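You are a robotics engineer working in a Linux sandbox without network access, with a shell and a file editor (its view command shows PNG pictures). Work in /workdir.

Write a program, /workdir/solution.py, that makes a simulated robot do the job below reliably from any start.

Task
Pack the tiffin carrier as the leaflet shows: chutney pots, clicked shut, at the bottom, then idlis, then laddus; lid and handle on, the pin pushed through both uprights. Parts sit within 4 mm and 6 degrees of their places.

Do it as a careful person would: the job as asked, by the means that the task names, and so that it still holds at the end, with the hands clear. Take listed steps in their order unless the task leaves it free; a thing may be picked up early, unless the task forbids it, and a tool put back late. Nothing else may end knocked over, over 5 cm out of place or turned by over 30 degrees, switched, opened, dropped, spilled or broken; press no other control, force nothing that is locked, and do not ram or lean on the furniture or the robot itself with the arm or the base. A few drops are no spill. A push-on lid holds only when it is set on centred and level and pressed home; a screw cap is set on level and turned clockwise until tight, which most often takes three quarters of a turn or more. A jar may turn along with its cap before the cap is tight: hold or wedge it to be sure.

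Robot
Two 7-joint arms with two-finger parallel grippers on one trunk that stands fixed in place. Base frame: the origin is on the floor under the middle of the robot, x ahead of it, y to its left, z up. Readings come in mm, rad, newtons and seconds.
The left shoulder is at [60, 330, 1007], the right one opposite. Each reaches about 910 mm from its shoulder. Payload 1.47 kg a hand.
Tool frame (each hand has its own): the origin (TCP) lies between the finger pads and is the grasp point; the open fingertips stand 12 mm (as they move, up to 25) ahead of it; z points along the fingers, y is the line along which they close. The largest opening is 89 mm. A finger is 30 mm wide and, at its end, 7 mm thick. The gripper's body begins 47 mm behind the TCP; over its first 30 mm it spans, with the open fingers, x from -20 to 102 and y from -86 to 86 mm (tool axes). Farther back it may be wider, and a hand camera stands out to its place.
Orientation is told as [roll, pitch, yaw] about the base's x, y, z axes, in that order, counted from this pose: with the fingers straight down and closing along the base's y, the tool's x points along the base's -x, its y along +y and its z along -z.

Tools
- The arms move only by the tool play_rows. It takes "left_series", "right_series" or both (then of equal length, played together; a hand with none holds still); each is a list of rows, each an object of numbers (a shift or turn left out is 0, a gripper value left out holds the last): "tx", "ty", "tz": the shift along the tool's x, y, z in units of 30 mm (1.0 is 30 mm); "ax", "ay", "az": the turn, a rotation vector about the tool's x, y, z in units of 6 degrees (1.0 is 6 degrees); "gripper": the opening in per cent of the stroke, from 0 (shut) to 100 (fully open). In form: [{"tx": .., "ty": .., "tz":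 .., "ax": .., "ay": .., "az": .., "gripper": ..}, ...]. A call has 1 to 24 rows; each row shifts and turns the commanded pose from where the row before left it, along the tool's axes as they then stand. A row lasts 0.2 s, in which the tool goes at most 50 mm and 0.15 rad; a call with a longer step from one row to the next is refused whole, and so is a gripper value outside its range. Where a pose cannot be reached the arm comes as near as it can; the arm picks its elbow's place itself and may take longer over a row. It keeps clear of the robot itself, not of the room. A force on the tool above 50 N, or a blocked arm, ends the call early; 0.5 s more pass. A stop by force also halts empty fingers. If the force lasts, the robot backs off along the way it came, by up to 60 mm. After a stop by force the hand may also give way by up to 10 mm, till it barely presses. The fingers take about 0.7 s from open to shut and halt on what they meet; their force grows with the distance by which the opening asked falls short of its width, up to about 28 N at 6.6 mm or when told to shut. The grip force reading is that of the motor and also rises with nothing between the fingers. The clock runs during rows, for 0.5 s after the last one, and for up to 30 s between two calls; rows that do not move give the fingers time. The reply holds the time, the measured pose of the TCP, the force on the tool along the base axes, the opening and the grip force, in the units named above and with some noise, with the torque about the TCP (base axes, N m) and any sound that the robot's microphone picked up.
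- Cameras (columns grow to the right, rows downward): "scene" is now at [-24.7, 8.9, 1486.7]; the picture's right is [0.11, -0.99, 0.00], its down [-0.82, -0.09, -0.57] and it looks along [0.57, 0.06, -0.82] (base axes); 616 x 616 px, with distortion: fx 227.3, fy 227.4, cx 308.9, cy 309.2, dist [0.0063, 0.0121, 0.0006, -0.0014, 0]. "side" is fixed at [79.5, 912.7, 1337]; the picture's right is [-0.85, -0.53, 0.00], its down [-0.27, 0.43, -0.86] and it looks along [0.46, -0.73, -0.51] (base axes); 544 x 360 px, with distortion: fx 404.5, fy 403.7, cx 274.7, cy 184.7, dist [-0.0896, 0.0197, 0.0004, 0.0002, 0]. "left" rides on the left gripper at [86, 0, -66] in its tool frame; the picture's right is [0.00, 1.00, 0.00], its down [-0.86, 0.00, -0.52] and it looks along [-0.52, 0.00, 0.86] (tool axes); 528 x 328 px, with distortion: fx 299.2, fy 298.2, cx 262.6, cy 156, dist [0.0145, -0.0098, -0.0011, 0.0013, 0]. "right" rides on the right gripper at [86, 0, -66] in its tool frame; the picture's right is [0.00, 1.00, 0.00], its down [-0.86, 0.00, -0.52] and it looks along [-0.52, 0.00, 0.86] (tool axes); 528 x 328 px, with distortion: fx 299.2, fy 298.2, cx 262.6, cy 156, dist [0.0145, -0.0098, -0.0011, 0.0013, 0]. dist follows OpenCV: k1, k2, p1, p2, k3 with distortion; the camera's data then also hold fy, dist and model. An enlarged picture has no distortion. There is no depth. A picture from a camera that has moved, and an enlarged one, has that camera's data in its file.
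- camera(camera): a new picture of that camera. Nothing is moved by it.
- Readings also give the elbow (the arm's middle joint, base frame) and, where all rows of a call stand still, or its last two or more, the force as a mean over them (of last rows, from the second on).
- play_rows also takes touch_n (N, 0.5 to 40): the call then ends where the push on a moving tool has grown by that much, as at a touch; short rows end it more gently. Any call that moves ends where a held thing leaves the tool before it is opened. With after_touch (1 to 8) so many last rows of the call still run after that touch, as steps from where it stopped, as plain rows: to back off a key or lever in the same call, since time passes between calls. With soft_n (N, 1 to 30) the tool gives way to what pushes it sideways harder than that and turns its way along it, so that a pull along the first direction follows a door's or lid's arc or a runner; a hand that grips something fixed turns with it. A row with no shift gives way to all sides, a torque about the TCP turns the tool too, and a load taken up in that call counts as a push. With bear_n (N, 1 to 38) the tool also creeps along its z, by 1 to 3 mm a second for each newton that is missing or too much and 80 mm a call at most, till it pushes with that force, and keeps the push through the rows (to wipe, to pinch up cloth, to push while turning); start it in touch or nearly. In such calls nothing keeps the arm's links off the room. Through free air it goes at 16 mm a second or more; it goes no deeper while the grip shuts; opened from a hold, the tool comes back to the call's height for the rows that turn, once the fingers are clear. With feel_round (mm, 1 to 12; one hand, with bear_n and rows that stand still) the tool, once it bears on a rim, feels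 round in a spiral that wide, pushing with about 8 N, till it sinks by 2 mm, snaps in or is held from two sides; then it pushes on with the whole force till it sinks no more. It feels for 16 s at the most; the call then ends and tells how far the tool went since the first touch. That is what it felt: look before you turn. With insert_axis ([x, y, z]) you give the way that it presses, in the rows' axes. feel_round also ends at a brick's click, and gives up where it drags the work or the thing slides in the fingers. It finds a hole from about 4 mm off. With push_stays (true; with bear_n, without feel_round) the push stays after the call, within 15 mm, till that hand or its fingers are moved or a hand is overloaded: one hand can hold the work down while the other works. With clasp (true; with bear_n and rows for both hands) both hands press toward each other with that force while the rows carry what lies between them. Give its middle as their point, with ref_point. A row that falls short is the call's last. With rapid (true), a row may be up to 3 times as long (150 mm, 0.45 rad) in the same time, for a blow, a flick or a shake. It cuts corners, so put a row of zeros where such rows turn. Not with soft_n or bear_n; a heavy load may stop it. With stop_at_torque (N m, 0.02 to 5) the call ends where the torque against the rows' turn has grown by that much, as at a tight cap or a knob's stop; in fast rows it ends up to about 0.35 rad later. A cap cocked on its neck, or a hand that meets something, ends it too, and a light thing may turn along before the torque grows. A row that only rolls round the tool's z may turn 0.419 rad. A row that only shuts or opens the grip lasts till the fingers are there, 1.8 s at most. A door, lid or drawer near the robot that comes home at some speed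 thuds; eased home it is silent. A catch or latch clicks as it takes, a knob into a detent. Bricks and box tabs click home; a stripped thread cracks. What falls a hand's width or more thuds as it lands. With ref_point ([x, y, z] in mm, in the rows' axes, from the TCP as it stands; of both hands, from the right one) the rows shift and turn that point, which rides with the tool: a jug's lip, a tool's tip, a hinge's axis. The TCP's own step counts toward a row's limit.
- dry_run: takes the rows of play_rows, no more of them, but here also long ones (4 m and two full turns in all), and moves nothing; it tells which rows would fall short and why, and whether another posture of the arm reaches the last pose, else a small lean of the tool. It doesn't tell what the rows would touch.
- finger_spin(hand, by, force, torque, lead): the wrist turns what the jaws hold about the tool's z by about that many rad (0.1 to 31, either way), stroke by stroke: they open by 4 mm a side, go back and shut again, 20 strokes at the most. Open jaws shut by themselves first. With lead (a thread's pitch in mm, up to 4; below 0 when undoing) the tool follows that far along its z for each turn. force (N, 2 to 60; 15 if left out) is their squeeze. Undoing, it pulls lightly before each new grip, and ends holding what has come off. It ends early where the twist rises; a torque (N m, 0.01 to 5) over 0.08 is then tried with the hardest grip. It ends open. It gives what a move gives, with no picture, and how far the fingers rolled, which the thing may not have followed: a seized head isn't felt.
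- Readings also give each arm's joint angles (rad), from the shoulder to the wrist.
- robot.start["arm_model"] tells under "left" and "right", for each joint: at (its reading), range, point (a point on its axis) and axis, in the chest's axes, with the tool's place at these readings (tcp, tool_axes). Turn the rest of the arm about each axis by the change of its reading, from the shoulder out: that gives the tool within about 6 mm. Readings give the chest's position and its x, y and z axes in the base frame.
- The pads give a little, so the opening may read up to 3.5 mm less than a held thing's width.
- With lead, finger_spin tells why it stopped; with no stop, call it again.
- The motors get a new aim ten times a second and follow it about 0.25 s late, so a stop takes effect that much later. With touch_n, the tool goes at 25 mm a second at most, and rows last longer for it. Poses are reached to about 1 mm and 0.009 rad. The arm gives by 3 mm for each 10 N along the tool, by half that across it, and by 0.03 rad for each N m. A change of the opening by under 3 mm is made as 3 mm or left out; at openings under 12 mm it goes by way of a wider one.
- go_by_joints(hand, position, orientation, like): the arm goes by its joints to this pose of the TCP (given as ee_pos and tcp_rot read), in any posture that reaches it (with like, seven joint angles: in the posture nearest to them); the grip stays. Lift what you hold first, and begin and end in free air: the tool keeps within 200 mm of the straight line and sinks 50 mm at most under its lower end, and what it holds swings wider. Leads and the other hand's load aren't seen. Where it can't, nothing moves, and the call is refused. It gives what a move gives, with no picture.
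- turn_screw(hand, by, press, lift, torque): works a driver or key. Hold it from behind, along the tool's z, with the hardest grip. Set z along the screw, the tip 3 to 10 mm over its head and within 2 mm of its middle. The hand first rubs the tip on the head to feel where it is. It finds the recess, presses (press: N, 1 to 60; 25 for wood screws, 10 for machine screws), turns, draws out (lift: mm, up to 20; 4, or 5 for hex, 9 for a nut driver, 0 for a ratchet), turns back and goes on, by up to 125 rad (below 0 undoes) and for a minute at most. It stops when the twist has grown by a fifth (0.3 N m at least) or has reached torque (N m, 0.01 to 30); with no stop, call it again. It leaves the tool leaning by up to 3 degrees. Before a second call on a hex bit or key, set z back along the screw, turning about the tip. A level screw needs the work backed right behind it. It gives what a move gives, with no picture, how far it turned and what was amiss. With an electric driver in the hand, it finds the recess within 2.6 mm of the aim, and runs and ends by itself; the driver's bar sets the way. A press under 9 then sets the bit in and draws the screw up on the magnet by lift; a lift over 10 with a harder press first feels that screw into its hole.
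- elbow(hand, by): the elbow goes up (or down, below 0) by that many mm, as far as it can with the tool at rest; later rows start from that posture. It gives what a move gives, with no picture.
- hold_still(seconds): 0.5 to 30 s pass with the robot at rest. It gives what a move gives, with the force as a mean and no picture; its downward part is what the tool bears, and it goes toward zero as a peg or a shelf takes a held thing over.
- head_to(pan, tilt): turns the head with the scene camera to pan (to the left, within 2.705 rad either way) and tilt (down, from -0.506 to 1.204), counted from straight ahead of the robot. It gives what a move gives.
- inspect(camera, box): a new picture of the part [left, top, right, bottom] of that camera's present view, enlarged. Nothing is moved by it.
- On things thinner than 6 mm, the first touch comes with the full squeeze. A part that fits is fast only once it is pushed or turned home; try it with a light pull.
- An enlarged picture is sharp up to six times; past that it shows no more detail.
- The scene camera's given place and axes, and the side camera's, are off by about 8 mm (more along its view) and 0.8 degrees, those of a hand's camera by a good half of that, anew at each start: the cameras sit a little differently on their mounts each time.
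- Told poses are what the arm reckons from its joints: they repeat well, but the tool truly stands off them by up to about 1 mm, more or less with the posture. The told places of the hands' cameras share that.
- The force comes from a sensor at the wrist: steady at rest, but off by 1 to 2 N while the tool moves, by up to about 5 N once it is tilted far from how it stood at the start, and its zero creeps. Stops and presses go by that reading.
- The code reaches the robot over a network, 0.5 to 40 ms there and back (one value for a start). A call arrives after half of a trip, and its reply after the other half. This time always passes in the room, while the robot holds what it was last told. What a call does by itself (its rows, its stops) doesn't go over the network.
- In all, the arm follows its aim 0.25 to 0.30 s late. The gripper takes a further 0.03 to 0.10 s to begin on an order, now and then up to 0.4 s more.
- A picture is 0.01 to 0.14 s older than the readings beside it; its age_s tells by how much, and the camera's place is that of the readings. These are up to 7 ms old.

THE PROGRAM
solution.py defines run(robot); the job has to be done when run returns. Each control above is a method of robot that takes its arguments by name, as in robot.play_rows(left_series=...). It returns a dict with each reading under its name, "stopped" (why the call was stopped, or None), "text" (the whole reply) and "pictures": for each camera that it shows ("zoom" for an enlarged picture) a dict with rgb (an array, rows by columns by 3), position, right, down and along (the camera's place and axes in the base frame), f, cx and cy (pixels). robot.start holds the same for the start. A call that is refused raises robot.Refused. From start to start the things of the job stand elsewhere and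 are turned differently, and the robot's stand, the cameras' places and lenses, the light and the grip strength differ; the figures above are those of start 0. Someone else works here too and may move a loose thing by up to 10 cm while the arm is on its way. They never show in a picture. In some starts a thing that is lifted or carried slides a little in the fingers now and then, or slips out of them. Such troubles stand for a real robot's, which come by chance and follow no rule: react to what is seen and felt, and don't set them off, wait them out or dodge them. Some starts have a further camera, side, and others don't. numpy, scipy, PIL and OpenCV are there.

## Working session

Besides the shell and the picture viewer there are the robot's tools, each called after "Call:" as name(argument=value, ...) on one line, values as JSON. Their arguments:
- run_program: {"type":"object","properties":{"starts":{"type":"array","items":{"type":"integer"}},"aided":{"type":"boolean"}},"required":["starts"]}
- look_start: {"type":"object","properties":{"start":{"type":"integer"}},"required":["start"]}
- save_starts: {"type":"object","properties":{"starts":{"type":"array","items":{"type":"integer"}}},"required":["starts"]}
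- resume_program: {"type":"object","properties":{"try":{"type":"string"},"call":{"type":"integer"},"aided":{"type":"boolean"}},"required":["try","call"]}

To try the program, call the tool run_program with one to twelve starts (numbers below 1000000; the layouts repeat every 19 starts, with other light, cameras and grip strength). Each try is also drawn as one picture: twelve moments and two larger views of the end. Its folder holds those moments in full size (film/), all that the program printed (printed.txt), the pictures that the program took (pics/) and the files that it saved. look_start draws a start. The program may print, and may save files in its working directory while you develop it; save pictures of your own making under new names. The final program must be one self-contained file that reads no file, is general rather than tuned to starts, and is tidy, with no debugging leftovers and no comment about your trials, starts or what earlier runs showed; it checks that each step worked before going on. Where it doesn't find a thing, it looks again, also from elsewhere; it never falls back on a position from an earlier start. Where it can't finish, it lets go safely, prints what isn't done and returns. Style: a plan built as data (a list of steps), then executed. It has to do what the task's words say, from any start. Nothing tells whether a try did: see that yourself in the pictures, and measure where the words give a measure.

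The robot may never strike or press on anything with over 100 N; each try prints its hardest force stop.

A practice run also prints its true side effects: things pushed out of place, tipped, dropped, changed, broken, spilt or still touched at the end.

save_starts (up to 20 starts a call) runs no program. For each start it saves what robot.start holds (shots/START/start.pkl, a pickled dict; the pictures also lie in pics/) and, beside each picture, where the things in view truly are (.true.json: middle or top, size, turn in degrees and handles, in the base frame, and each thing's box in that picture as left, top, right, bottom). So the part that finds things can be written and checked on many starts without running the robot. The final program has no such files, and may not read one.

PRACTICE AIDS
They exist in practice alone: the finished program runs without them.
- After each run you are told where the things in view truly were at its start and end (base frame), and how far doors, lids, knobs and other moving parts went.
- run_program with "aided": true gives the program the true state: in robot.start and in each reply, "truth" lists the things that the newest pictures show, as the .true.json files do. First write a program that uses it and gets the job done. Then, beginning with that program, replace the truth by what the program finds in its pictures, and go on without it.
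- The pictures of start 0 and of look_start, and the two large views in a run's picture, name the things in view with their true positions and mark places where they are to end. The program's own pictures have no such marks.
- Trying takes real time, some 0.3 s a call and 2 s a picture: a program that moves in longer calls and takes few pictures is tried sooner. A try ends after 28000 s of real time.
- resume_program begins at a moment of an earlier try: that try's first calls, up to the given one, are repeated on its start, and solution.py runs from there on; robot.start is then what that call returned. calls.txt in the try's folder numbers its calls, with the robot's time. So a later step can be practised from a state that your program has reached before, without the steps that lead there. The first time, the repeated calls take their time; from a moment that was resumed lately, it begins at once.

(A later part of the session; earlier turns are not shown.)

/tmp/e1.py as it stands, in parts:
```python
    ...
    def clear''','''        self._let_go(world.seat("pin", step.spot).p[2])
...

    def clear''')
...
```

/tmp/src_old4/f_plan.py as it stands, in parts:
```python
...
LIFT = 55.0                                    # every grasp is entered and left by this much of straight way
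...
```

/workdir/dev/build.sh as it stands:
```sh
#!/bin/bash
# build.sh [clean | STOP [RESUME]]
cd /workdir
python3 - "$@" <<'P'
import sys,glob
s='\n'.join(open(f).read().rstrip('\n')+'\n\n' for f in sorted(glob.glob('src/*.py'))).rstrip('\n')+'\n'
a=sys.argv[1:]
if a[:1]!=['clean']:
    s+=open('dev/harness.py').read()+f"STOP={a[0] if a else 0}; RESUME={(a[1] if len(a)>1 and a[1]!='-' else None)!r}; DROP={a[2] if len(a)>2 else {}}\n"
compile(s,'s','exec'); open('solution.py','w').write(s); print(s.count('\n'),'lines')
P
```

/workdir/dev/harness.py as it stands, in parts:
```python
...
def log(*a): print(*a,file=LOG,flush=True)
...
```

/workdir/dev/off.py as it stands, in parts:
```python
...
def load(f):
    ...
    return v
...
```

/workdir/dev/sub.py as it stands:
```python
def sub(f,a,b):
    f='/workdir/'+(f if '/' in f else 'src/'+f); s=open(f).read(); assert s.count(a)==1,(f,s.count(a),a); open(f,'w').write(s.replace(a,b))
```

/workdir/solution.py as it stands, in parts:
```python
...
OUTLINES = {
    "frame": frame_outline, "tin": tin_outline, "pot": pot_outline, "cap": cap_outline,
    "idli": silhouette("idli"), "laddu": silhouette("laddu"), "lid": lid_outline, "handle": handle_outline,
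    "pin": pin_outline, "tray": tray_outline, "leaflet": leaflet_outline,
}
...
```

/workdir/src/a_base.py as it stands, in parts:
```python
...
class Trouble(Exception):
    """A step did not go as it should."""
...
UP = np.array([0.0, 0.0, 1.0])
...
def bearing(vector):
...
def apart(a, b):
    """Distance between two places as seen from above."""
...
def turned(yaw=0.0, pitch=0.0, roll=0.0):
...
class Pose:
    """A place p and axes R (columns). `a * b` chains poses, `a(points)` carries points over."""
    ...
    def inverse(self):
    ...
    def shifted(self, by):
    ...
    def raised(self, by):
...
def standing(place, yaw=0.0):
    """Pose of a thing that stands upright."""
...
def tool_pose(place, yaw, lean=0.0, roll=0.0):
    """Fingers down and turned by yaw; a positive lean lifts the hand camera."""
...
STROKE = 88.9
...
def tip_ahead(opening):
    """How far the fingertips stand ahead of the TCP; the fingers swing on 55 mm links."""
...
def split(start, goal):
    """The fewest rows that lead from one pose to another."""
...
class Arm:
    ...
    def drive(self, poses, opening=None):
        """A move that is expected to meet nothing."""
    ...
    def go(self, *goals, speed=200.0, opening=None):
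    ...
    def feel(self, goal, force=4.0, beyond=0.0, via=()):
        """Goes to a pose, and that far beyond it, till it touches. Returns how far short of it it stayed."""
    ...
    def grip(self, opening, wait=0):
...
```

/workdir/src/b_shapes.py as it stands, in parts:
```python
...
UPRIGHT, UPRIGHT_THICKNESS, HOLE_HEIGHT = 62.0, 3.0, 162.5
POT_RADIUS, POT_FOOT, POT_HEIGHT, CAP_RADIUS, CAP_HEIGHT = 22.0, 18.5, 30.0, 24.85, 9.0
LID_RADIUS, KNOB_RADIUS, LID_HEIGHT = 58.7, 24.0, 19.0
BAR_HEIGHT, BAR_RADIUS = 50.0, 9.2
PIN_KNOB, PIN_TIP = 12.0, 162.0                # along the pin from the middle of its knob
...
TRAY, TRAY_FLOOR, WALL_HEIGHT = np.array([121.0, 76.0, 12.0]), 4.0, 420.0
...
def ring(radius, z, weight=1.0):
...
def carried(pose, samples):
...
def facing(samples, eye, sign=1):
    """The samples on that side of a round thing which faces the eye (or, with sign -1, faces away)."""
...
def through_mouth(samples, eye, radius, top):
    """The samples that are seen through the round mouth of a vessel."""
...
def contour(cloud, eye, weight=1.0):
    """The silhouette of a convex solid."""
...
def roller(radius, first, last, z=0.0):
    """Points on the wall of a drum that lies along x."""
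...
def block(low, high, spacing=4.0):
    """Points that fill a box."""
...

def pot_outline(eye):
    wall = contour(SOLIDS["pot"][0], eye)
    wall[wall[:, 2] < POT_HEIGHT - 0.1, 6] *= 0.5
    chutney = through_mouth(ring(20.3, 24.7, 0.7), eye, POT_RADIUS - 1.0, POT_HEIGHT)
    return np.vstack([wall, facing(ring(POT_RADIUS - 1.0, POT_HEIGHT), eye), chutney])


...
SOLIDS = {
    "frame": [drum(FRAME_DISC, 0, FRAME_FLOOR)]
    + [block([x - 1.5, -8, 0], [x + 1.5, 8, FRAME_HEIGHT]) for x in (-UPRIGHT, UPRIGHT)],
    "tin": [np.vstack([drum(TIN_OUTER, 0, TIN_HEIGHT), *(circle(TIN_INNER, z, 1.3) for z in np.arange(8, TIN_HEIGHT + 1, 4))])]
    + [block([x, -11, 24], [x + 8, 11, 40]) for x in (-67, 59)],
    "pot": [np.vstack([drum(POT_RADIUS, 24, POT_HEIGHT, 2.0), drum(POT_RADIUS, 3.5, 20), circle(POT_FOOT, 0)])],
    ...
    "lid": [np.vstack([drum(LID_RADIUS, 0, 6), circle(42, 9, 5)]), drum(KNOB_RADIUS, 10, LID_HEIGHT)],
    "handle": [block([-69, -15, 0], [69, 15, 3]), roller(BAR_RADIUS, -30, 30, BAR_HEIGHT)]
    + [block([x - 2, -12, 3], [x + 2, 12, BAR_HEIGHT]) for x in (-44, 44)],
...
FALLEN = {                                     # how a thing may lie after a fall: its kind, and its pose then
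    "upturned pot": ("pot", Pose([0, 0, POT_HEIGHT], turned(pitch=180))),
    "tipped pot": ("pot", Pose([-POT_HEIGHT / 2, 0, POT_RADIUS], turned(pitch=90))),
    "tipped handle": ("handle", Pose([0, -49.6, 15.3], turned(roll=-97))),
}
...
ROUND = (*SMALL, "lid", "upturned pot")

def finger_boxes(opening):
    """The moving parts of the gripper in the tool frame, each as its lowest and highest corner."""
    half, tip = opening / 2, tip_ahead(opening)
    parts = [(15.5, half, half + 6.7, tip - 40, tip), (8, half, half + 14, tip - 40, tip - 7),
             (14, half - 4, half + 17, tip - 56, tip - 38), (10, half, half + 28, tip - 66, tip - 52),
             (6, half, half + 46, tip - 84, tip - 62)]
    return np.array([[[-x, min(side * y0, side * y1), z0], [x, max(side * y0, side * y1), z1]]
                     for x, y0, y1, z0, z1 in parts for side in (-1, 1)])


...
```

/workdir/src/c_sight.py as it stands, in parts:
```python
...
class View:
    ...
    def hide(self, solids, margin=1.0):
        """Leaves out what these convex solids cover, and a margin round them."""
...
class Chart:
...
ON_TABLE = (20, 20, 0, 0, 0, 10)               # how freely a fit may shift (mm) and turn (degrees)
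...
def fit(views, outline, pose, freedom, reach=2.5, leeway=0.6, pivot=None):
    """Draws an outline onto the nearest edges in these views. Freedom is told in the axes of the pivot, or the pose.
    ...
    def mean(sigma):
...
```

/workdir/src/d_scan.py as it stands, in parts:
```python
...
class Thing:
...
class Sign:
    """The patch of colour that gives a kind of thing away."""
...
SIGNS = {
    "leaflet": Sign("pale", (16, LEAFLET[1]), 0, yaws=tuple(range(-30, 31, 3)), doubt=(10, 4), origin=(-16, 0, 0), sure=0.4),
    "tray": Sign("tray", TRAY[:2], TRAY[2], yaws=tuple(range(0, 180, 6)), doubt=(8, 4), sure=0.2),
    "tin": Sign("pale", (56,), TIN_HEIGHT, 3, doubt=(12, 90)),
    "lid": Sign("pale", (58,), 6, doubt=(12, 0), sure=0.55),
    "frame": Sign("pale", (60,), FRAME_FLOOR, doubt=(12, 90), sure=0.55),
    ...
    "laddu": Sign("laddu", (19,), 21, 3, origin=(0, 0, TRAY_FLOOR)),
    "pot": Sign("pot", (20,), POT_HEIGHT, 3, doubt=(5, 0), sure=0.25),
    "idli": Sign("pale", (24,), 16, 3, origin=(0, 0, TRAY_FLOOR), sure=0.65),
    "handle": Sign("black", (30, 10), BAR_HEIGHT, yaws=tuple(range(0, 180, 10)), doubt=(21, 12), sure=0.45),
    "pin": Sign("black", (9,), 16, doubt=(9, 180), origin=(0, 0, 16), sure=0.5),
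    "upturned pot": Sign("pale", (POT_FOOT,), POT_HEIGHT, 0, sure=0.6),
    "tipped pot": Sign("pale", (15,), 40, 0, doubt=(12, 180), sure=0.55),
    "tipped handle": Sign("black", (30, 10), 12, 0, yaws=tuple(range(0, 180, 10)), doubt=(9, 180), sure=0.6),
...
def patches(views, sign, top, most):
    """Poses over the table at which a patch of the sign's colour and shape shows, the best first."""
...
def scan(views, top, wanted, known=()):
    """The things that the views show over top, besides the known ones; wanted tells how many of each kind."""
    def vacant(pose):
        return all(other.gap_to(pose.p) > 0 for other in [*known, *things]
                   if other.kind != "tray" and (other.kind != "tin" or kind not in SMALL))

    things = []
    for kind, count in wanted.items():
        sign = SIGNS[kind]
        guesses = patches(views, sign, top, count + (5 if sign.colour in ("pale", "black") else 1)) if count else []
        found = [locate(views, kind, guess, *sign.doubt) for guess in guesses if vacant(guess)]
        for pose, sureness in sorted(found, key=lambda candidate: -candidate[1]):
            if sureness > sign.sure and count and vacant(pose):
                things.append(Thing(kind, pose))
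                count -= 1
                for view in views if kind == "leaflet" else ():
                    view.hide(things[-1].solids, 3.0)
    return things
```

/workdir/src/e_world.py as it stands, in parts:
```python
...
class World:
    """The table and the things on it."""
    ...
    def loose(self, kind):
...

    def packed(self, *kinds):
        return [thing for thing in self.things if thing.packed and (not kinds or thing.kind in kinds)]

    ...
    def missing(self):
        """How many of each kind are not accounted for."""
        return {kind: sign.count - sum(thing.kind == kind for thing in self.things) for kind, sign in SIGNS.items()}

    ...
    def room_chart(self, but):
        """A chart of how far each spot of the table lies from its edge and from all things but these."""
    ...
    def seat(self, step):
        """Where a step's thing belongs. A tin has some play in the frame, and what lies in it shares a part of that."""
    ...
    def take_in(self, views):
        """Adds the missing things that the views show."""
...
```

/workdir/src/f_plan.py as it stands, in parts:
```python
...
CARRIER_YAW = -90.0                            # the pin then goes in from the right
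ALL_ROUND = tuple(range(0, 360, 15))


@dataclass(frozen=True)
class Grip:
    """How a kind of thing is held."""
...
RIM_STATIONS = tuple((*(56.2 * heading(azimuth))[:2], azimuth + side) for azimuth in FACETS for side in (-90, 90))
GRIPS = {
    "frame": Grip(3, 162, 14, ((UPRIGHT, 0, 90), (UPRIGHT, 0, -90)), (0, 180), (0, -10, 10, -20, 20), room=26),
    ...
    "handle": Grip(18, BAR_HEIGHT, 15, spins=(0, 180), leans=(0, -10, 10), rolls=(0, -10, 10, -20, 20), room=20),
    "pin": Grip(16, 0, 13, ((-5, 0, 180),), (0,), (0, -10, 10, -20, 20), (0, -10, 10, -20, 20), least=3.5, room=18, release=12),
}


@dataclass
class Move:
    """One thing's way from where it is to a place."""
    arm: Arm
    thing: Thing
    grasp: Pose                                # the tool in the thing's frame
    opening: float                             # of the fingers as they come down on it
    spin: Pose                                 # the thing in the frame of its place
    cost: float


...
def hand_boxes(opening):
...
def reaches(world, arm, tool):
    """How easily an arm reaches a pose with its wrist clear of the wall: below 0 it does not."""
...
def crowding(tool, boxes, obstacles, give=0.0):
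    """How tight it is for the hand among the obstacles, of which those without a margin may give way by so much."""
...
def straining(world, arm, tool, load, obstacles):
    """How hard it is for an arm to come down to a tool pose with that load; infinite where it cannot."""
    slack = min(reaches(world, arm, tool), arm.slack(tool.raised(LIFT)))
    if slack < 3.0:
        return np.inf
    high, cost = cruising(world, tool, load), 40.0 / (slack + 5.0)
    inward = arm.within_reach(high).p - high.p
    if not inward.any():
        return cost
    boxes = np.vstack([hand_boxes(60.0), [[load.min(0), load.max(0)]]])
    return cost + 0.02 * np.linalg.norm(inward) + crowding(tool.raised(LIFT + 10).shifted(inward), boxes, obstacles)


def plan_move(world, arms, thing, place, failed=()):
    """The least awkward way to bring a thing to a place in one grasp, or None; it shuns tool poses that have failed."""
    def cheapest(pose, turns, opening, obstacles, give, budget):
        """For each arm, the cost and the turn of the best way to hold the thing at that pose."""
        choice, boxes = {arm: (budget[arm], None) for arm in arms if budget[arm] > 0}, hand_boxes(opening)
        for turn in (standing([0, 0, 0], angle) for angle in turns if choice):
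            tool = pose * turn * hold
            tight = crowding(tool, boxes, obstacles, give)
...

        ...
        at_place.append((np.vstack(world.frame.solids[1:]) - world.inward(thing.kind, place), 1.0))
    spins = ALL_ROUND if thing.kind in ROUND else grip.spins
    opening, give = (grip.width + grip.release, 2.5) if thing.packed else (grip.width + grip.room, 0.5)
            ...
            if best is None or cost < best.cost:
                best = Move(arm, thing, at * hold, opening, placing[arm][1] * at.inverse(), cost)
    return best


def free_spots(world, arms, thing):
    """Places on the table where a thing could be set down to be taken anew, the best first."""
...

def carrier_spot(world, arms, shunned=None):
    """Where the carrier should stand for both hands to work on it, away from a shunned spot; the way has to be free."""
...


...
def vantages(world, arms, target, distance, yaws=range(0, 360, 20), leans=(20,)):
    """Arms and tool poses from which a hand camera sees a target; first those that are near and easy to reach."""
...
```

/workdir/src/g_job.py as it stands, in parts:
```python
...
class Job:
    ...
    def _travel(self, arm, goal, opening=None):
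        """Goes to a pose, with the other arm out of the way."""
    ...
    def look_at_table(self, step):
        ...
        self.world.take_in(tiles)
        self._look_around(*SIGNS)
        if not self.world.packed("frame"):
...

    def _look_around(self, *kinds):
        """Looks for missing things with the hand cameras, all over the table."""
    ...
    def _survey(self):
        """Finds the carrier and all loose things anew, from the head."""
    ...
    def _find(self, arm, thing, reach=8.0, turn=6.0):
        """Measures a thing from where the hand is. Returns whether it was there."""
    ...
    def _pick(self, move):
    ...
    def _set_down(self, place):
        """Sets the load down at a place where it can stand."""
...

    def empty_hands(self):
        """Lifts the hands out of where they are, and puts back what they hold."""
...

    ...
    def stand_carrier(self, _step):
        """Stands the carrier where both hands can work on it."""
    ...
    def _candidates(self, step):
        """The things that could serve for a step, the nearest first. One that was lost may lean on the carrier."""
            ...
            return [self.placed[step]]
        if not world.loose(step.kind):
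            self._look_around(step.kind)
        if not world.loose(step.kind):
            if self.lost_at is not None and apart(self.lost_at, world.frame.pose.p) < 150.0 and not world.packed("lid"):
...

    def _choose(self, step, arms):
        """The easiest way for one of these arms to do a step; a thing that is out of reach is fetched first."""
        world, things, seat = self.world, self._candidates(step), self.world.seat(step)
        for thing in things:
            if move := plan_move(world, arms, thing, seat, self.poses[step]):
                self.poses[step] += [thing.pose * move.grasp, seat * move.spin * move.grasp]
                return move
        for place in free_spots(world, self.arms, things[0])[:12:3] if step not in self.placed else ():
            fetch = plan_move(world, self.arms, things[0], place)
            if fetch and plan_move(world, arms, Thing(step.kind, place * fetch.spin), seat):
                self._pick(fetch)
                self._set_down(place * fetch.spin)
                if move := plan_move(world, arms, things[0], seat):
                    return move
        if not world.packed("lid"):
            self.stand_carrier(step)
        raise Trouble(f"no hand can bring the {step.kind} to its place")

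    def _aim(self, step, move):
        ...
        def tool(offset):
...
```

View /tmp/a.png

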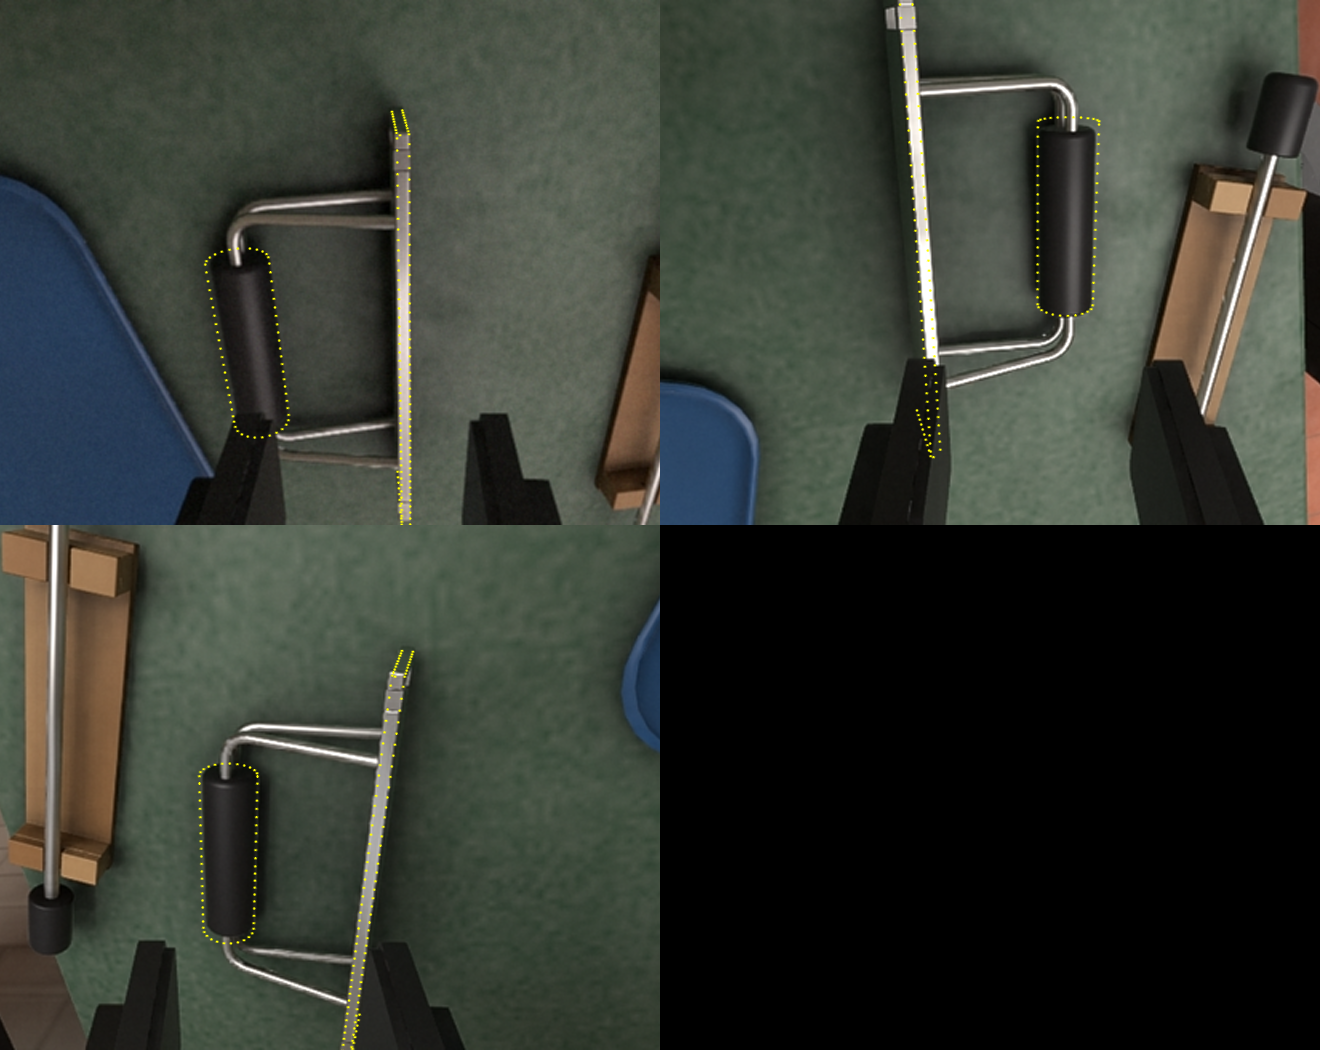

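```bash
cd /workdir; python3 - <<'EOF'
exec(open('/workdir/dev/sub.py').read())
sub('b_shapes.py','= 22.0, 18.5, 30.0, 24.85, 9.0','= 22.0, 19.8, 30.0, 24.85, 9.0')
sub('b_shapes.py','''    wall = contour(SOLIDS["pot"][0], eye)
    end = pot_outline(eye)[len(wall):] if eye[2] > POT_HEIGHT else facing(ring(POT_FOOT, 0.0), eye)[:99 * (eye[2] < 0)]
    return carried(lying, np.vstack([wall, end]))
''','''    parts = [contour(SOLIDS["pot"][0], eye)]
    if eye[2] > POT_HEIGHT:
        parts.append(mouth_outline(eye))
    elif eye[2] < 0:
        parts.append(facing(ring(POT_FOOT, 0.0), eye))
    return carried(lying, np.vstack(parts))
''')
sub('b_shapes.py','''def pot_outline(eye):
    wall = contour(SOLIDS["pot"][0], eye)
    wall[wall[:, 2] < POT_HEIGHT - 0.1, 6] *= 0.5
    chutney = through_mouth(ring(20.3, 24.7, 0.7), eye, POT_RADIUS - 1.0, POT_HEIGHT)
    return np.vstack([wall, facing(ring(POT_RADIUS - 1.0, POT_HEIGHT), eye), chutney])
''','''def mouth_outline(eye):
    chutney = through_mouth(ring(20.3, 24.7, 0.7), eye, POT_RADIUS - 1.0, POT_HEIGHT)
    return np.vstack([facing(ring(POT_RADIUS - 1.0, POT_HEIGHT), eye), chutney])


def pot_outline(eye):
    wall = contour(SOLIDS["pot"][0], eye)
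    wall[wall[:, 2] < POT_HEIGHT - 0.1, 6] *= 0.5
    return np.vstack([wall, mouth_outline(eye)])
''')
sub('b_shapes.py','''def finger_boxes(opening):''','''def forms_of(kind):
    """The kind itself, and the ways in which it may lie after a fall."""
    return [kind, *(form for form, (upright, _) in FALLEN.items() if upright == kind)]


def finger_boxes(opening):''')
sub('d_scan.py','''    "pot": Sign("pot", (20,), POT_HEIGHT, 3, doubt=(5, 0), sure=0.25),
    "idli": Sign("pale", (24,), 16, 3, origin=(0, 0, TRAY_FLOOR), sure=0.65),
''','''    "idli": Sign("pale", (24,), 16, 3, origin=(0, 0, TRAY_FLOOR), sure=0.65),
    "pot": Sign("pot", (20,), POT_HEIGHT, 3, doubt=(5, 0), sure=0.25),
''')
sub('d_scan.py','''    things = []
    for kind, count in wanted.items():
        sign = SIGNS[kind]
        guesses = patches(views, sign, top, count + (5 if sign.colour in ("pale", "black") else 1)) if count else []
        found = [locate(views, kind, guess, *sign.doubt) for guess in guesses if vacant(guess)]
        for pose, sureness in sorted(found, key=lambda candidate: -candidate[1]):
            if sureness > sign.sure and count and vacant(pose):
                things.append(Thing(kind, pose))
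''','''    def candidates(form):
        sign = SIGNS[form]
        guesses = patches(views, sign, top, count + (5 if sign.colour in ("pale", "black") else 1), known + things)
        return [(form, *locate(views, form, guess, *sign.doubt)) for guess in guesses if vacant(guess)]

    things = []
    for kind, count in wanted.items():
        found = [candidate for form in forms_of(kind) if count for candidate in candidates(form)]
        for form, pose, sureness in sorted(found, key=lambda candidate: -candidate[2]):
            if sureness > SIGNS[form].sure and count and vacant(pose):
                things.append(Thing(form, pose))
''')
sub('d_scan.py',', known + things)',')')
sub('e_world.py','''        return {kind: sign.count - sum(thing.kind == kind for thing in self.things) for kind, sign in SIGNS.items()}''',
'''        return {kind: sign.count - sum(thing.kind in forms_of(kind) for thing in self.things)
                for kind, sign in SIGNS.items() if kind not in FALLEN}''')
sub('g_job.py','self._look_around(*SIGNS)','self._look_around(*self.world.missing)')
EOF
cat > /tmp/f4.py <<'EOF'
exec(open('/workdir/dev/off.py').read())
import time,re,os
np.set_printoptions(precision=1,suppress=True,linewidth=200)
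_loc=locate; LOGS=[]
def locate(views,form,*a):
    r=_loc(views,form,*a); LOGS.append((form,r[0].p,r[1])); return r
for run in sorted(sum((glob.glob(f'/workdir/runs/{a}') for a in sys.argv[1:]),[])):
    if not os.path.exists(run+'/state01.pkl'): continue
    top=pickle.load(open(run+'/state01.pkl','rb'))['top']
    N=[int(m[1]) for l in open(run+'/log.txt') if (m:=re.match(r'(\d+) PIC scene',l))]
    trip=[(a,b,c) for a,b,c in zip(N,N[1:],N[2:]) if c==a+2 and c+1 not in N]
    for tr in trip[:3]:
        F=[f'{run}/v/{n:03d}.pkl' for n in tr]; V=[load(f) for f in F]; D=[pickle.load(open(f,'rb')) for f in F]
        T=D[0]['truth']; T=T['things'] if isinstance(T,dict) else T
        for d in D[1:]:
            T2=d['truth']; T2=T2['things'] if isinstance(T2,dict) else T2; T=T+[t for t in T2 if not any(t['centre']==u['centre'] for u in T)]
        w=World(top); first=not D[0]['world']
        if not first: w.things=[Thing(a,Pose(p,R),b) for a,p,R,b in D[0]['world'] if b or a=='leaflet']
        for v in V: v.clear[3:-3,3:-3]=1
        del LOGS[:]; t0=time.time(); w.take_in(V)
        def truth(p):
            t=min(T,key=lambda t:apart(t['centre'],p)); return t['name'].split()[-1]+('!' if t['tilt']>30 else '')+'@%d'%apart(t['centre'],p)
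        best={}
        for form,p,s in LOGS:
            if form in FALLEN and s>best.get(form,(0,))[0]: best[form]=(s,truth(p))
        print(run[-12:],tr[0],'miss',{k:n for k,n in w.missing.items() if n},'FALLEN',[(t.kind,truth(t.pose.p)) for t in w.things if t.kind in FALLEN],
              ' '.join(f'{k[:4]}{k[-3:]} {s:.2f} {t}' for k,(s,t) in best.items()),'| pots',[round(float(s),2) for f,p,s in LOGS if f=='pot' and truth(p).startswith('pot@')],'h',[round(float(s),2) for f,p,s in LOGS if f=='handle' and s>.4],'%.0fs'%(time.time()-t0),flush=True)
EOF
(python3 /tmp/f4.py '053*' > /tmp/o1.txt &  python3 /tmp/f4.py '054*' > /tmp/o2.txt; wait); cat /tmp/o1.txt /tmp/o2.txt | cut -c1-200
```

```text
053_start101 8 miss {} FALLEN [] uptupot 0.33 handle@62 tipppot 0.38 idli@15 tippdle 0.54 handle@41 | pots [0.52, 0.52, 0.39] h [0.9, 0.52] 12s
053_start101 346 miss {} FALLEN [] tippdle 0.51 handle@41 | pots [] h [0.9, 0.5, 0.47] 8s
053_start101 576 miss {} FALLEN [] tippdle 0.63 handle@42 | pots [] h [0.89, 0.51, 0.46] 8s
053_start102 8 miss {} FALLEN [] uptupot 0.28 tin@55 tipppot 0.41 handle@55 tippdle 0.51 handle@28 | pots [0.59, 0.64, 0.59] h [0.92] 11s
053_start104 7 miss {} FALLEN [] uptupot 0.38 handle@31 tipppot 0.32 handle@23 tippdle 0.55 pin!@57 | pots [0.57, 0.62, 0.68] h [0.8] 14s
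053_start104 57 miss {} FALLEN [] uptupot 0.32 handle@31 tipppot 0.37 laddu@20 tippdle 0.55 pin!@58 | pots [0.59, 0.65, 0.66] h [0.79] 11s
053_start104 64 miss {} FALLEN [] uptupot 0.32 handle@16 tipppot 0.31 handle@25 tippdle 0.56 pin!@58 | pots [0.59, 0.64, 0.65] h [0.79] 10s
053_start105 8 miss {} FALLEN [] uptupot 0.33 handle@38 tipppot 0.38 idli@19 tippdle 0.53 handle@36 | pots [0.57, 0.71, 0.6] h [0.9, 0.63, 0.59] 13s
053_start106 10 miss {} FALLEN [] uptupot 0.32 handle@24 tipppot 0.41 handle@15 tippdle 0.53 handle@36 | pots [0.63, 0.46, 0.49] h [0.83, 0.6, 0.56] 11s
053_start107 6 miss {} FALLEN [] uptupot 0.32 tin@48 tipppot 0.44 handle@28 tippdle 0.45 handle@37 | pots [0.63, 0.55, 0.6] h [0.59, 0.45] 10s
053_start108 8 miss {} FALLEN [] uptupot 0.37 tin@52 tipppot 0.45 handle@56 tippdle 0.46 handle@40 | pots [0.65, 0.59, 0.58] h [0.67, 0.42] 11s
053_start108 129 miss {} FALLEN [] uptupot 0.38 handle@77 tipppot 0.51 handle@56 tippdle 0.42 handle@41 | pots [0.61, 0.68] h [0.7, 0.53, 0.5] 10s
053_start108 457 miss {} FALLEN [] tippdle 0.42 handle@41 | pots [] h [0.71, 0.54, 0.51] 7s
053_start109 8 miss {} FALLEN [('tipped pot', 'handle@55')] uptupot 0.32 handle@73 tipppot 0.68 handle@55 tippdle 0.47 handle@37 | pots [0.52, 0.61, 0.56, 0.15] h [0.76] 11s
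053_start109 124 miss {} FALLEN [('tipped pot', 'handle@50')] uptupot 0.34 handle@70 tipppot 0.63 handle@50 tippdle 0.47 handle@37 | pots [0.57, 0.55] h [0.77] 11s
053_start110 8 miss {} FALLEN [] uptupot 0.26 handle@71 tipppot 0.35 frame@59 tippdle 0.55 handle@39 | pots [0.54, 0.61, 0.57] h [0.75, 0.45] 12s
053_start112 6 miss {} FALLEN [] uptupot 0.34 handle@36 tipppot 0.48 frame@56 tippdle 0.64 handle@24 | pots [0.6, 0.53, 0.59, 0.08] h [0.78] 15s
/053_start94 8 miss {} FALLEN [] uptupot 0.33 handle@37 tipppot 0.35 handle@38 tippdle 0.46 handle@13 | pots [0.54, 0.57, 0.55] h [0.85] 12s
/053_start94 116 miss {} FALLEN [('upturned pot', 'pot!@1')] uptupot 0.66 pot!@1 tipppot 0.42 pot!@7 tippdle 0.43 handle@18 | pots [0.57] h [0.86] 10s
/053_start94 158 miss {} FALLEN [('upturned pot', 'pot!@1')] uptupot 0.68 pot!@1 tipppot 0.43 pot!@10 tippdle 0.44 handle@18 | pots [] h [0.86] 10s
054_start113 8 miss {} FALLEN [] uptupot 0.35 handle@36 tipppot 0.32 idli@17 tippdle 0.46 handle@18 | pots [0.54, 0.56, 0.55] h [0.84] 10s
054_start113 205 miss {} FALLEN [] tippdle 0.45 handle@18 | pots [] h [0.85] 8s
054_start114 9 miss {} FALLEN [] uptupot 0.32 idli@25 tipppot 0.36 laddu@33 tippdle 0.63 handle@35 | pots [0.56, 0.51, 0.52] h [0.77, 0.52, 0.43] 12s
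054_start114 409 miss {'idli': 1} FALLEN [] tippdle 0.62 handle@35 | pots [] h [0.78, 0.51, 0.42] 8s
054_start115 8 miss {} FALLEN [] uptupot 0.41 handle@33 tipppot 0.54 handle@25 tippdle 0.42 handle@38 | pots [0.67, 0.61, 0.69] h [0.89] 13s
054_start115 154 miss {} FALLEN [('tipped pot', 'pot!@0')] uptupot 0.39 handle@35 tipppot 0.70 pot!@0 tippdle 0.41 handle@38 | pots [] h [0.88, 0.48] 9s
054_start115 189 miss {} FALLEN [('tipped pot', 'pot!@0')] uptupot 0.45 idli@9 tipppot 0.69 pot!@0 tippdle 0.42 handle@38 | pots [] h [0.9] 9s
054_start116 7 miss {} FALLEN [] uptupot 0.39 pin!@74 tipppot 0.38 handle@11 tippdle 0.43 handle@42 | pots [0.67, 0.65, 0.68, 0.15] h [0.84, 0.58] 11s
054_start116 151 miss {} FALLEN [] uptupot 0.40 handle@14 tipppot 0.42 handle@13 tippdle 0.41 handle@43 | pots [0.65] h [0.82, 0.57] 9s
054_start116 741 miss {} FALLEN []  | pots [] h [] 3s
054_start117 7 miss {} FALLEN [] uptupot 0.30 handle@71 tipppot 0.39 frame@55 tippdle 0.48 handle@35 | pots [0.59, 0.54, 0.64] h [0.77, 0.48] 15s
054_start118 6 miss {} FALLEN [] uptupot 0.34 handle@57 tipppot 0.46 frame@45 tippdle 0.40 handle@32 | pots [0.6, 0.6, 0.65, 0.07] h [0.9, 0.63] 12s
054_start118 61 miss {} FALLEN [] uptupot 0.32 handle@34 tipppot 0.41 frame@44 tippdle 0.50 handle@45 | pots [0.61, 0.6, 0.55] h [0.9, 0.62] 12s
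054_start118 106 miss {} FALLEN [] uptupot 0.37 handle@58 tipppot 0.38 idli@19 tippdle 0.50 handle@44 | pots [0.57, 0.62, 0.63, 0.09] h [0.88, 0.62] 10s
054_start119 10 miss {} FALLEN [] uptupot 0.29 handle@41 tipppot 0.35 pin!@50 tippdle 0.50 handle@33 | pots [0.51, 0.52, 0.58] h [0.9] 12s
054_start119 83 miss {} FALLEN [] uptupot 0.34 handle@41 tipppot 0.34 handle@52 tippdle 0.48 handle@33 | pots [0.49, 0.47, 0.54] h [0.91] 11s
054_start119 459 miss {} FALLEN [] tippdle 0.48 handle@33 | pots [] h [0.92, 0.49] 9s
054_start120 8 miss {} FALLEN [] uptupot 0.32 handle@60 tipppot 0.26 handle@67 tippdle 0.56 handle@268 | pots [0.62, 0.55, 0.57] h [0.84] 12s
054_start120 67 miss {} FALLEN [] uptupot 0.31 handle@36 tipppot 0.27 idli@20 tippdle 0.53 handle@43 | pots [0.59, 0.51, 0.54, 0.05] h [0.84] 10s
054_start121 8 miss {} FALLEN [] uptupot 0.28 handle@28 tipppot 0.30 idli@20 tippdle 0.48 handle@29 | pots [0.5, 0.55, 0.55, 0.13] h [0.91] 11s
054_start122 9 miss {} FALLEN [] uptupot 0.33 handle@54 tipppot 0.30 handle@50 tippdle 0.69 handle@38 | pots [0.63, 0.61, 0.54] h [0.92] 11s
054_start123 10 miss {} FALLEN [] uptupot 0.36 handle@31 tipppot 0.37 handle@28 tippdle 0.52 pin!@57 | pots [0.51, 0.54, 0.5, 0.13] h [0.84] 13s
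054_start123 130 miss {} FALLEN [] uptupot 0.31 handle@41 tipppot 0.29 laddu@20 tippdle 0.54 pin!@57 | pots [0.52, 0.55] h [0.85, 0.44] 10s
054_start124 9 miss {} FALLEN [] uptupot 0.34 handle@33 tipppot 0.43 idli@17 tippdle 0.57 handle@35 | pots [0.55, 0.61, 0.59] h [0.8] 11s
054_start124 217 miss {} FALLEN [] tippdle 0.57 handle@35 | pots [] h [0.77] 8s
054_start124 279 miss {'cap': 1} FALLEN [] tippdle 0.57 handle@35 | pots [] h [0.78] 7s
```

```bash
cd /workdir; cat > /tmp/f5.py <<'EOF'
exec(open('/workdir/dev/off.py').read())
np.set_printoptions(precision=2,suppress=True,linewidth=200)
C=[(load(f'/workdir/runs/{run}/v/{n}'),'tipped handle',standing(c,y)) for run,n,c,y in (('054_start119',791,[529.5,-298,740],-85),('052_start94',880,[347.2,-279.5,740],82),('052_start94',842,[347.2,-279.5,740],80))]
for run in ('054_start113','054_start117','054_start120','053_start105'):
    for f in sorted(glob.glob(f'/workdir/runs/{run}/v/*.pkl'))[::-1][:25]:
        d=pickle.load(open(f,'rb'))
        if ('handle','locate') in d['fits']:
            t=[t for t in d['world'] if t[0]=='handle'][0]
            if not t[3]: v=load(f); C.append((v,'handle',locate([v],'handle',Pose(t[1],t[2]),8,6)[0]))
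for L,r,z,c in ((30,9.2,50,0),(29,9.2,50,0),(29,9,50,0),(29,9,49.5,0),(29,9,49,0),(29,9,49.5,1.2),(29.5,9,49.5,1.5),(29.5,9,50,1.5),(29,8.8,49.5,1.2),(28.5,9,49.5,1.2),(28,9,49.5,0)):
    SOLIDS['handle'][1]=np.vstack([roller(r,-L+c,L-c,z),roller(r-c,-L,L,z)])
    print(L,r,z,c,np.array([fit([v],OUTLINES[k],p,ON_TABLE)[1] for v,k,p in C]))
EOF
python3 /tmp/f5.py
```

```text
30 9.2 50 0 [0.57 0.47 0.38]
29 9.2 50 0 [0.59 0.49 0.43]
29 9 50 0 [0.57 0.7  0.55]
29 9 49.5 0 [0.61 0.86 0.62]
29 9 49 0 [0.83 0.89 0.76]
29 9 49.5 1.2 [0.61 0.87 0.66]
29.5 9 49.5 1.5 [0.62 0.86 0.66]
29.5 9 50 1.5 [0.58 0.71 0.58]
29 8.8 49.5 1.2 [0.72 0.88 0.76]
28.5 9 49.5 1.2 [0.61 0.85 0.63]
28 9 49.5 0 [0.61 0.87 0.66]
```

```bash
cd /workdir; sed -i "s/('handle','locate')/('handle_outline','locate')/; s/^for L,r,z,c in .*/for L,r,z,c in ((30,9.2,50,0),(29,9,50,0),(29,9,49.5,0),(29,9,49,0),(29,9,48.5,0),(29,8.8,49,0),(30,9,49,0)):/" /tmp/f5.py; python3 /tmp/f5.py
```

```text
30 9.2 50 0 [0.57 0.47 0.38 0.77 0.68 0.75 0.76]
29 9 50 0 [0.57 0.7  0.55 0.82 0.79 0.67 0.84]
29 9 49.5 0 [0.61 0.86 0.62 0.84 0.82 0.68 0.83]
29 9 49 0 [0.83 0.89 0.76 0.84 0.83 0.71 0.82]
29 9 48.5 0 [0.72 0.87 0.76 0.84 0.83 0.78 0.81]
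29 8.8 49 0 [0.83 0.89 0.78 0.83 0.83 0.79 0.83]
30 9 49 0 [0.82 0.83 0.73 0.77 0.76 0.69 0.79]
```

```bash
cd /workdir; python3 - <<'EOF'
exec(open('/workdir/dev/sub.py').read())
sub('b_shapes.py','BAR_HEIGHT, BAR_RADIUS = 50.0, 9.2','BAR_HEIGHT, BAR_RADIUS = 49.0, 8.9')
sub('b_shapes.py','roller(BAR_RADIUS, -30, 30, BAR_HEIGHT)','roller(BAR_RADIUS, -29, 29, BAR_HEIGHT)')
sub('b_shapes.py','Pose([0, -49.6, 15.3], turned(roll=-97))','Pose([0, -48.6, 15.1], turned(roll=-97))')
sub('d_scan.py','''    "pot": Sign("pot", (20,), POT_HEIGHT, 3, doubt=(5, 0), sure=0.25),
    "handle": Sign("black", (30, 10), BAR_HEIGHT, yaws=tuple(range(0, 180, 10)), doubt=(21, 12), sure=0.45),
''','''    "handle": Sign("black", (30, 10), BAR_HEIGHT, yaws=tuple(range(0, 180, 10)), doubt=(21, 12), sure=0.45),
    "pot": Sign("pot", (20,), POT_HEIGHT, 3, doubt=(5, 0), sure=0.25),
''')
sub('d_scan.py','0, sure=0.6),\n    "tipped pot"','0, sure=0.52),\n    "tipped pot"')
sub('d_scan.py','''        return [(form, *locate(views, form, guess, *sign.doubt)) for guess in guesses if vacant(guess)]
''','''        located = (locate(views, form, guess, *sign.doubt) for guess in guesses if vacant(guess))
        return [(sureness - sign.sure, Thing(form, pose)) for pose, sureness in located if sureness > sign.sure]
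''')
sub('d_scan.py','''        for form, pose, sureness in sorted(found, key=lambda candidate: -candidate[2]):
            if sureness > SIGNS[form].sure and count and vacant(pose):
                things.append(Thing(form, pose))
''','''        for _, thing in sorted(found, key=lambda candidate: -candidate[0]):
            if count and vacant(thing.pose):
                things.append(thing)
''')
sub('d_scan.py','view.hide(things[-1].solids, 3.0)','view.hide(thing.solids, 3.0)')
sub('e_world.py','''    def packed(self, *kinds):''','''    def fallen(self, kind):
        return [thing for form in forms_of(kind)[1:] for thing in self.loose(form)]

    def packed(self, *kinds):''')
sub('f_plan.py','''least=3.5, room=18, release=12),
''','''least=3.5, room=18, release=12),
    "upturned pot": Grip(44, 18, 8, leans=(0, -22, -30)),
    "tipped pot": Grip(44, POT_RADIUS, 8, ((0, 0, 0), (0, 0, 180)), (0,), (0, -22, -30)),
    "tipped handle": Grip(18, BAR_RADIUS, 7, ((0, 0, 0), (0, 0, 180)), (0,), (0, -10, 10), room=20),
''')
sub('f_plan.py','''ALL_ROUND = tuple(range(0, 360, 15))
''','''ALL_ROUND = tuple(range(0, 360, 15))
MOST_TILT = 55.0                               # of the tool, with the hand still clear of the table
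TIPPING = 72.0                                 # a pot that is set down tipped so far drops onto its next side
''')
sub('f_plan.py','''    spin: Pose                                 # the thing in the frame of its place
''','''    place: Pose
    spin: Pose                                 # the thing in the frame of its place
''')
sub('f_plan.py','opening, placing[arm][1] * at.inverse(), cost)','opening, place, placing[arm][1] * at.inverse(), cost)')
sub('f_plan.py','''    if slack < 3.0:
        return np.inf
    high''','''    if slack < 3.0 or tool.tilt > MOST_TILT:
        return np.inf
    high''')
sub('f_plan.py','spins = ALL_ROUND if thing.kind in ROUND else grip.spins','spins = (0,) if thing.kind in FALLEN else ALL_ROUND if thing.kind in ROUND else grip.spins')
sub('f_plan.py','''def carrier_spot(''','''def plan_tipping(world, arms, pot):
    """A move that sets a fallen pot down, tipped toward the arm, so that it ends a quarter turn nearer to upright; or None."""
    tipped = Pose([0, 0, 0], turned(pitch=-TIPPING))
    cloud = tipped(SOLIDS[pot.kind][0])
    resting = tipped.shifted([-cloud[:, 0].mean(), 0, -cloud[:, 2].min()])
    moves = [plan_move(world, [arm], pot, standing(spot.p, bearing(spot.p - arm.shoulder)) * resting)
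             for spot in free_spots(world, arms, pot)[:30:3] for arm in arms]
    return min(filter(None, moves), key=lambda move: move.cost, default=None)


def plan_toppling(world, arms, handle):
    """An arm, and the poses in which its shut fingers draw a fallen handle's plate over its lower edge; or None."""
    edge, best = handle.pose * FALLEN[handle.kind][1] * Pose([0, 15, 0]), (np.inf, None)
    edge = standing(edge.p, handle.pose.yaw)
    if world.room_chart([handle])(edge(block([-69, -32, 0], [69, 0, 0]))).min() < 3.0:
        return None
    for arm, end, yaw in itertools.product(arms, (-63, 63), (-90, 90)):
        way = [edge * tool_pose([end, 0, tip_ahead(0.0)] + turned(roll=angle) @ (30.0 * UP), yaw) for angle in range(-7, 78, 7)]
        obstacles, slack = world.obstacles(way[-1].p, handle), min(reaches(world, arm, tool) for tool in (way[-1], way[0].raised(LIFT)))
        cost = 40.0 / (slack + 5.0) + sum(crowding(tool, hand_boxes(0), obstacles) for tool in way[::3]) if slack > 3.0 else np.inf
        best = (cost, (arm, way)) if cost < best[0] else best
    return best[1]


def carrier_spot(''')
sub('g_job.py','''    def empty_hands(self):''','''    def _transfer(self, move):
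        self._pick(move)
        self._set_down(move.place * move.spin)

    def _fetch(self, thing, plan):
        """Brings a thing to a free spot at which plan(thing) finds a way on. Returns that way, or None."""
        for place in free_spots(self.world, self.arms, thing)[:12:3]:
            move = plan_move(self.world, self.arms, thing, place)
            if move and plan(Thing(thing.kind, place * move.spin)):
                self._transfer(move)
                return plan(thing)
        return None

    def _topple(self, toppling):
        arm, way = toppling
        self._travel(arm, way[0].raised(LIFT), 0.0)
        if abs(short := arm.feel(way[0], beyond=4.0)) > 3.0:
            raise Trouble("the fingers did not find the edge of the handle's plate")
        arm.drive([pose.raised(short - 0.5) for pose in way[1:]])
        arm.go(arm.aim.raised(LIFT), speed=60.0)

    def _right(self, thing):
        """Turns a thing that has fallen over a quarter turn nearer to upright."""
        along = thing.pose.yaw + np.array([-30, 0, 30, 150, 180, 210])
        for arm, pose in vantages(self.world, self.arms, thing.pose.p, 380.0, along, (0,))[:1]:
            self._travel(arm, pose, STROKE)
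            if not self._find(arm, thing, 10.0, 180.0):
                raise Trouble(f"the {thing.kind} is not where it was")
        planner, action = (plan_toppling, self._topple) if thing.kind == "tipped handle" else (plan_tipping, self._transfer)
        plan = functools.partial(planner, self.world, self.arms)
        if not (way := plan(thing) or self._fetch(thing, plan)):
            raise Trouble(f"no hand can stand up the {thing.kind}")
        action(way)
        self._survey()

    def empty_hands(self):''')
sub('g_job.py','''        if not world.loose(step.kind):
            self._look_around(step.kind)
''','''        for _ in range(3):
            if not world.loose(step.kind):
                self._look_around(step.kind)
            if world.loose(step.kind) or not world.fallen(step.kind):
                break
            self._right(world.fallen(step.kind)[0])
''')
sub('g_job.py','''        world, things, seat = self.world, self._candidates(step), self.world.seat(step)
        for thing in things:
            if move := plan_move(world, arms, thing, seat, self.poses[step]):
                self.poses[step] += [thing.pose * move.grasp, seat * move.spin * move.grasp]
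                return move
        for place in free_spots(world, self.arms, things[0])[:12:3] if step not in self.placed else ():
            fetch = plan_move(world, self.arms, things[0], place)
            if fetch and plan_move(world, arms, Thing(step.kind, place * fetch.spin), seat):
                self._pick(fetch)
                self._set_down(place * fetch.spin)
                if move := plan_move(world, arms, things[0], seat):
                    return move
        if not world.packed("lid"):
            self.stand_carrier(step)
        raise Trouble(f"no hand can bring the {step.kind} to its place")
''','''        def plan(thing):
            return plan_move(self.world, arms, thing, self.world.seat(step), self.poses[step])

        things = self._candidates(step)
        move = next(filter(None, map(plan, things)), None)
        if not move and step not in self.placed:
            move = self._fetch(things[0], plan)
        if not move:
            if not self.world.packed("lid"):
                self.stand_carrier(step)
            raise Trouble(f"no hand can bring the {step.kind} to its place")
        self.poses[step] += [move.thing.pose * move.grasp, move.place * move.spin * move.grasp]
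        return move
''')
EOF
grep -n -E "=====|TROUBLE" runs/054_start119/log.txt | grep -A2 "19 put" | head -5 | cut -c1-150;  grep -n -E "=====|TROUBLE" runs/052_start94/log.txt | grep -A2 "19 put" | head -5 | cut -c1-150; grep -E "=====" runs/053_start94/log.txt | sed -n 5,9p; ls runs/053_start94/*.pkl; dev/build.sh 6 /workdir/runs/054_start115/state05.pkl "{'lost':(604,315,833)}"
```

```text
1074:===== 19 put the handle on try 0 call 575 t 889.2 cpu 81
1095:!!! TROUBLE the right hand was stopped on its way: stopped in row 6 (right hand): the held thing left the tool; the commanded pose is now the mea
1096:===== 19 put the handle on try 1 call 587 t 910.2 cpu 82
1140:!!! TROUBLE no handle was found
1141:===== 19 put the handle on try 2 call 619 t 962.7 cpu 95
1103:===== 19 put the handle on try 0 call 593 t 913.5 cpu 94
1188:!!! TROUBLE the handle does not go down into its place
1189:===== 19 put the handle on try 1 call 647 t 984.2 cpu 95
1226:!!! TROUBLE the right hand was stopped on its way: stopped in row 5 (right hand): the held thing left the tool; the commanded pose is now the mea
1227:===== 19 put the handle on try 2 call 671 t 1034.2 cpu 100
===== 4 pack pot 2 try 0 call 106 t 169.8 cpu 21
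===== 4 pack pot 2 try 1 call 114 t 185.5 cpu 24
===== 5 pack pot 3 try 0 call 147 t 236.6 cpu 34
===== 5 pack pot 3 try 1 call 154 t 249.1 cpu 37
===== 5 pack pot 3 try 2 call 192 t 302.4 cpu 44
runs/053_start94/kin.pkl
runs/053_start94/state01.pkl
runs/053_start94/state02.pkl
runs/053_start94/state03.pkl
runs/053_start94/state04.pkl
runs/053_start94/state05.pkl
2556 lines
```

Call:
resume_program(try="054_start115", call=150, aided=true)

```text
start 115: the program ran to its end; ended at 370 s after 52 calls; force stops 0; side effects: none; picture: runs/055_start115/film.png
truly, at the start (base frame, mm): tiffin carrier frame middle [677.0, 117.0, 830.0], turned 176.0 degrees; tiffin tin middle [738.0, 301.0, 764.0], turned 12.0 degrees; tiffin tin middle [786.0, 507.0, 764.0], turned -108.0 degrees; tiffin tin middle [521.0, 490.0, 764.0], turned 101.0 degrees; green chutney pot middle [598.0, 315.0, 755.0], turned -78.0 degrees; small idli middle [771.0, -41.0, 755.0], turned -82.0 degrees; boondi laddu middle [699.0, -56.0, 761.0], turned -82.0 degrees; green chutney pot middle [614.0, 233.0, 755.0], turned -58.0 degrees; small idli middle [781.0, -118.0, 755.0], turned -82.0 degrees; boondi laddu middle [709.0, -128.0, 761.0], turned -82.0 degrees; green chutney pot middle [544.0, 116.0, 755.0], turned 3.0 degrees; small idli middle [792.0, -194.0, 755.0], turned -82.0 degrees; boondi laddu middle [719.0, -199.0, 761.0], turned -82.0 degrees; tiffin lid middle [505.0, 9.0, 749.0], turned -96.0 degrees; tiffin handle middle [568.0, -282.0, 769.0], turned 106.0 degrees; tiffin locking pin middle [469.0, -177.0, 756.0], turned 168.0 degrees
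truly, at the end (base frame, mm): tiffin carrier frame middle [627.0, 58.0, 830.0], turned 90.0 degrees; tiffin tin middle [627.0, 58.0, 768.0], turned 91.0 degrees; tiffin tin middle [786.0, 507.0, 764.0], turned -108.0 degrees; tiffin tin middle [521.0, 490.0, 764.0], turned 101.0 degrees; green chutney pot middle [609.0, 360.0, 762.0], turned -17.0 degrees; small idli middle [771.0, -41.0, 755.0], turned -82.0 degrees; boondi laddu middle [699.0, -56.0, 761.0], turned -82.0 degrees; green chutney pot middle [611.0, 84.0, 763.0], turned -111.0 degrees; small idli middle [781.0, -118.0, 755.0], turned -82.0 degrees; boondi laddu middle [709.0, -128.0, 761.0], turned -82.0 degrees; green chutney pot middle [656.0, 58.0, 763.0], turned 71.0 degrees; small idli middle [792.0, -194.0, 755.0], turned -82.0 degrees; boondi laddu middle [719.0, -199.0, 761.0], turned -82.0 degrees; tiffin lid middle [505.0, 9.0, 749.0], turned -96.0 degrees; tiffin handle middle [568.0, -282.0, 769.0], turned 106.0 degrees; tiffin locking pin middle [469.0, -177.0, 756.0], turned 168.0 degrees
pack pot 3: no hand can stand up the tipped pot
pack pot 3: no hand can stand up the tipped pot
pack pot 3: no hand can stand up the tipped pot
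pack pot 3: no hand can stand up the tipped pot
pack pot 3: no hand can stand up the tipped pot
pack pot 3: no hand can stand up the tipped pot
pack pot 3: no hand can stand up the tipped pot
['pack pot 3']
```

```bash
cd /workdir; python3 - <<'EOF'
exec(open('/workdir/dev/sub.py').read())
sub('f_plan.py','spins = (0,) if thing.kind in FALLEN else ALL_ROUND if thing.kind in ROUND else grip.spins','spins = ALL_ROUND if thing.kind in ROUND or place.tilt else grip.spins')
sub('f_plan.py','for turn in (standing([0, 0, 0], angle) for angle in turns if choice):','for turn in (Pose([0, 0, 0], pose.R.T @ turned(angle) @ pose.R) for angle in turns if choice):')
sub('f_plan.py','''    "upturned pot": Grip(44, 18, 8, leans=(0, -22, -30)),
    "tipped pot": Grip(44, POT_RADIUS, 8, ((0, 0, 0), (0, 0, 180)), (0,), (0, -22, -30)),
    "tipped handle": Grip(18, BAR_RADIUS, 7, ((0, 0, 0), (0, 0, 180)), (0,), (0, -10, 10), room=20),
''','''    "upturned pot": Grip(44, 18, 8, EITHER_WAY, leans=(0, -22, -30, 45)),
    "tipped pot": Grip(44, POT_RADIUS, 8, EITHER_WAY, (0,), (0, -22, -30, 45)),
    "tipped handle": Grip(18, BAR_RADIUS, 7, EITHER_WAY, (0,), (0, -10, 10), room=20),
''')
sub('f_plan.py','''GRIPS = {''','''EITHER_WAY = ((0, 0, 0), (0, 0, 180))
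GRIPS = {''')
sub('f_plan.py','''    moves = [plan_move(world, [arm], pot, standing(spot.p, bearing(spot.p - arm.shoulder)) * resting)
             for spot in free_spots(world, arms, pot)[:30:3] for arm in arms]
''','''    moves = [plan_move(world, arms, pot, spot * resting) for spot in free_spots(world, arms, pot)[:40:4]]
''')
sub('f_plan.py','sets a fallen pot down, tipped toward the arm, so that it ends a quarter turn nearer to upright; or None.','sets a fallen pot down so far tipped that it ends a quarter turn nearer to upright; or None.')
sub('f_plan.py','or place.tilt else','or place.tilt > 45.0 else')
EOF
dev/build.sh 6 /workdir/runs/054_start115/state05.pkl "{'lost':(604,315,833)}"
```

```text
2556 lines
```

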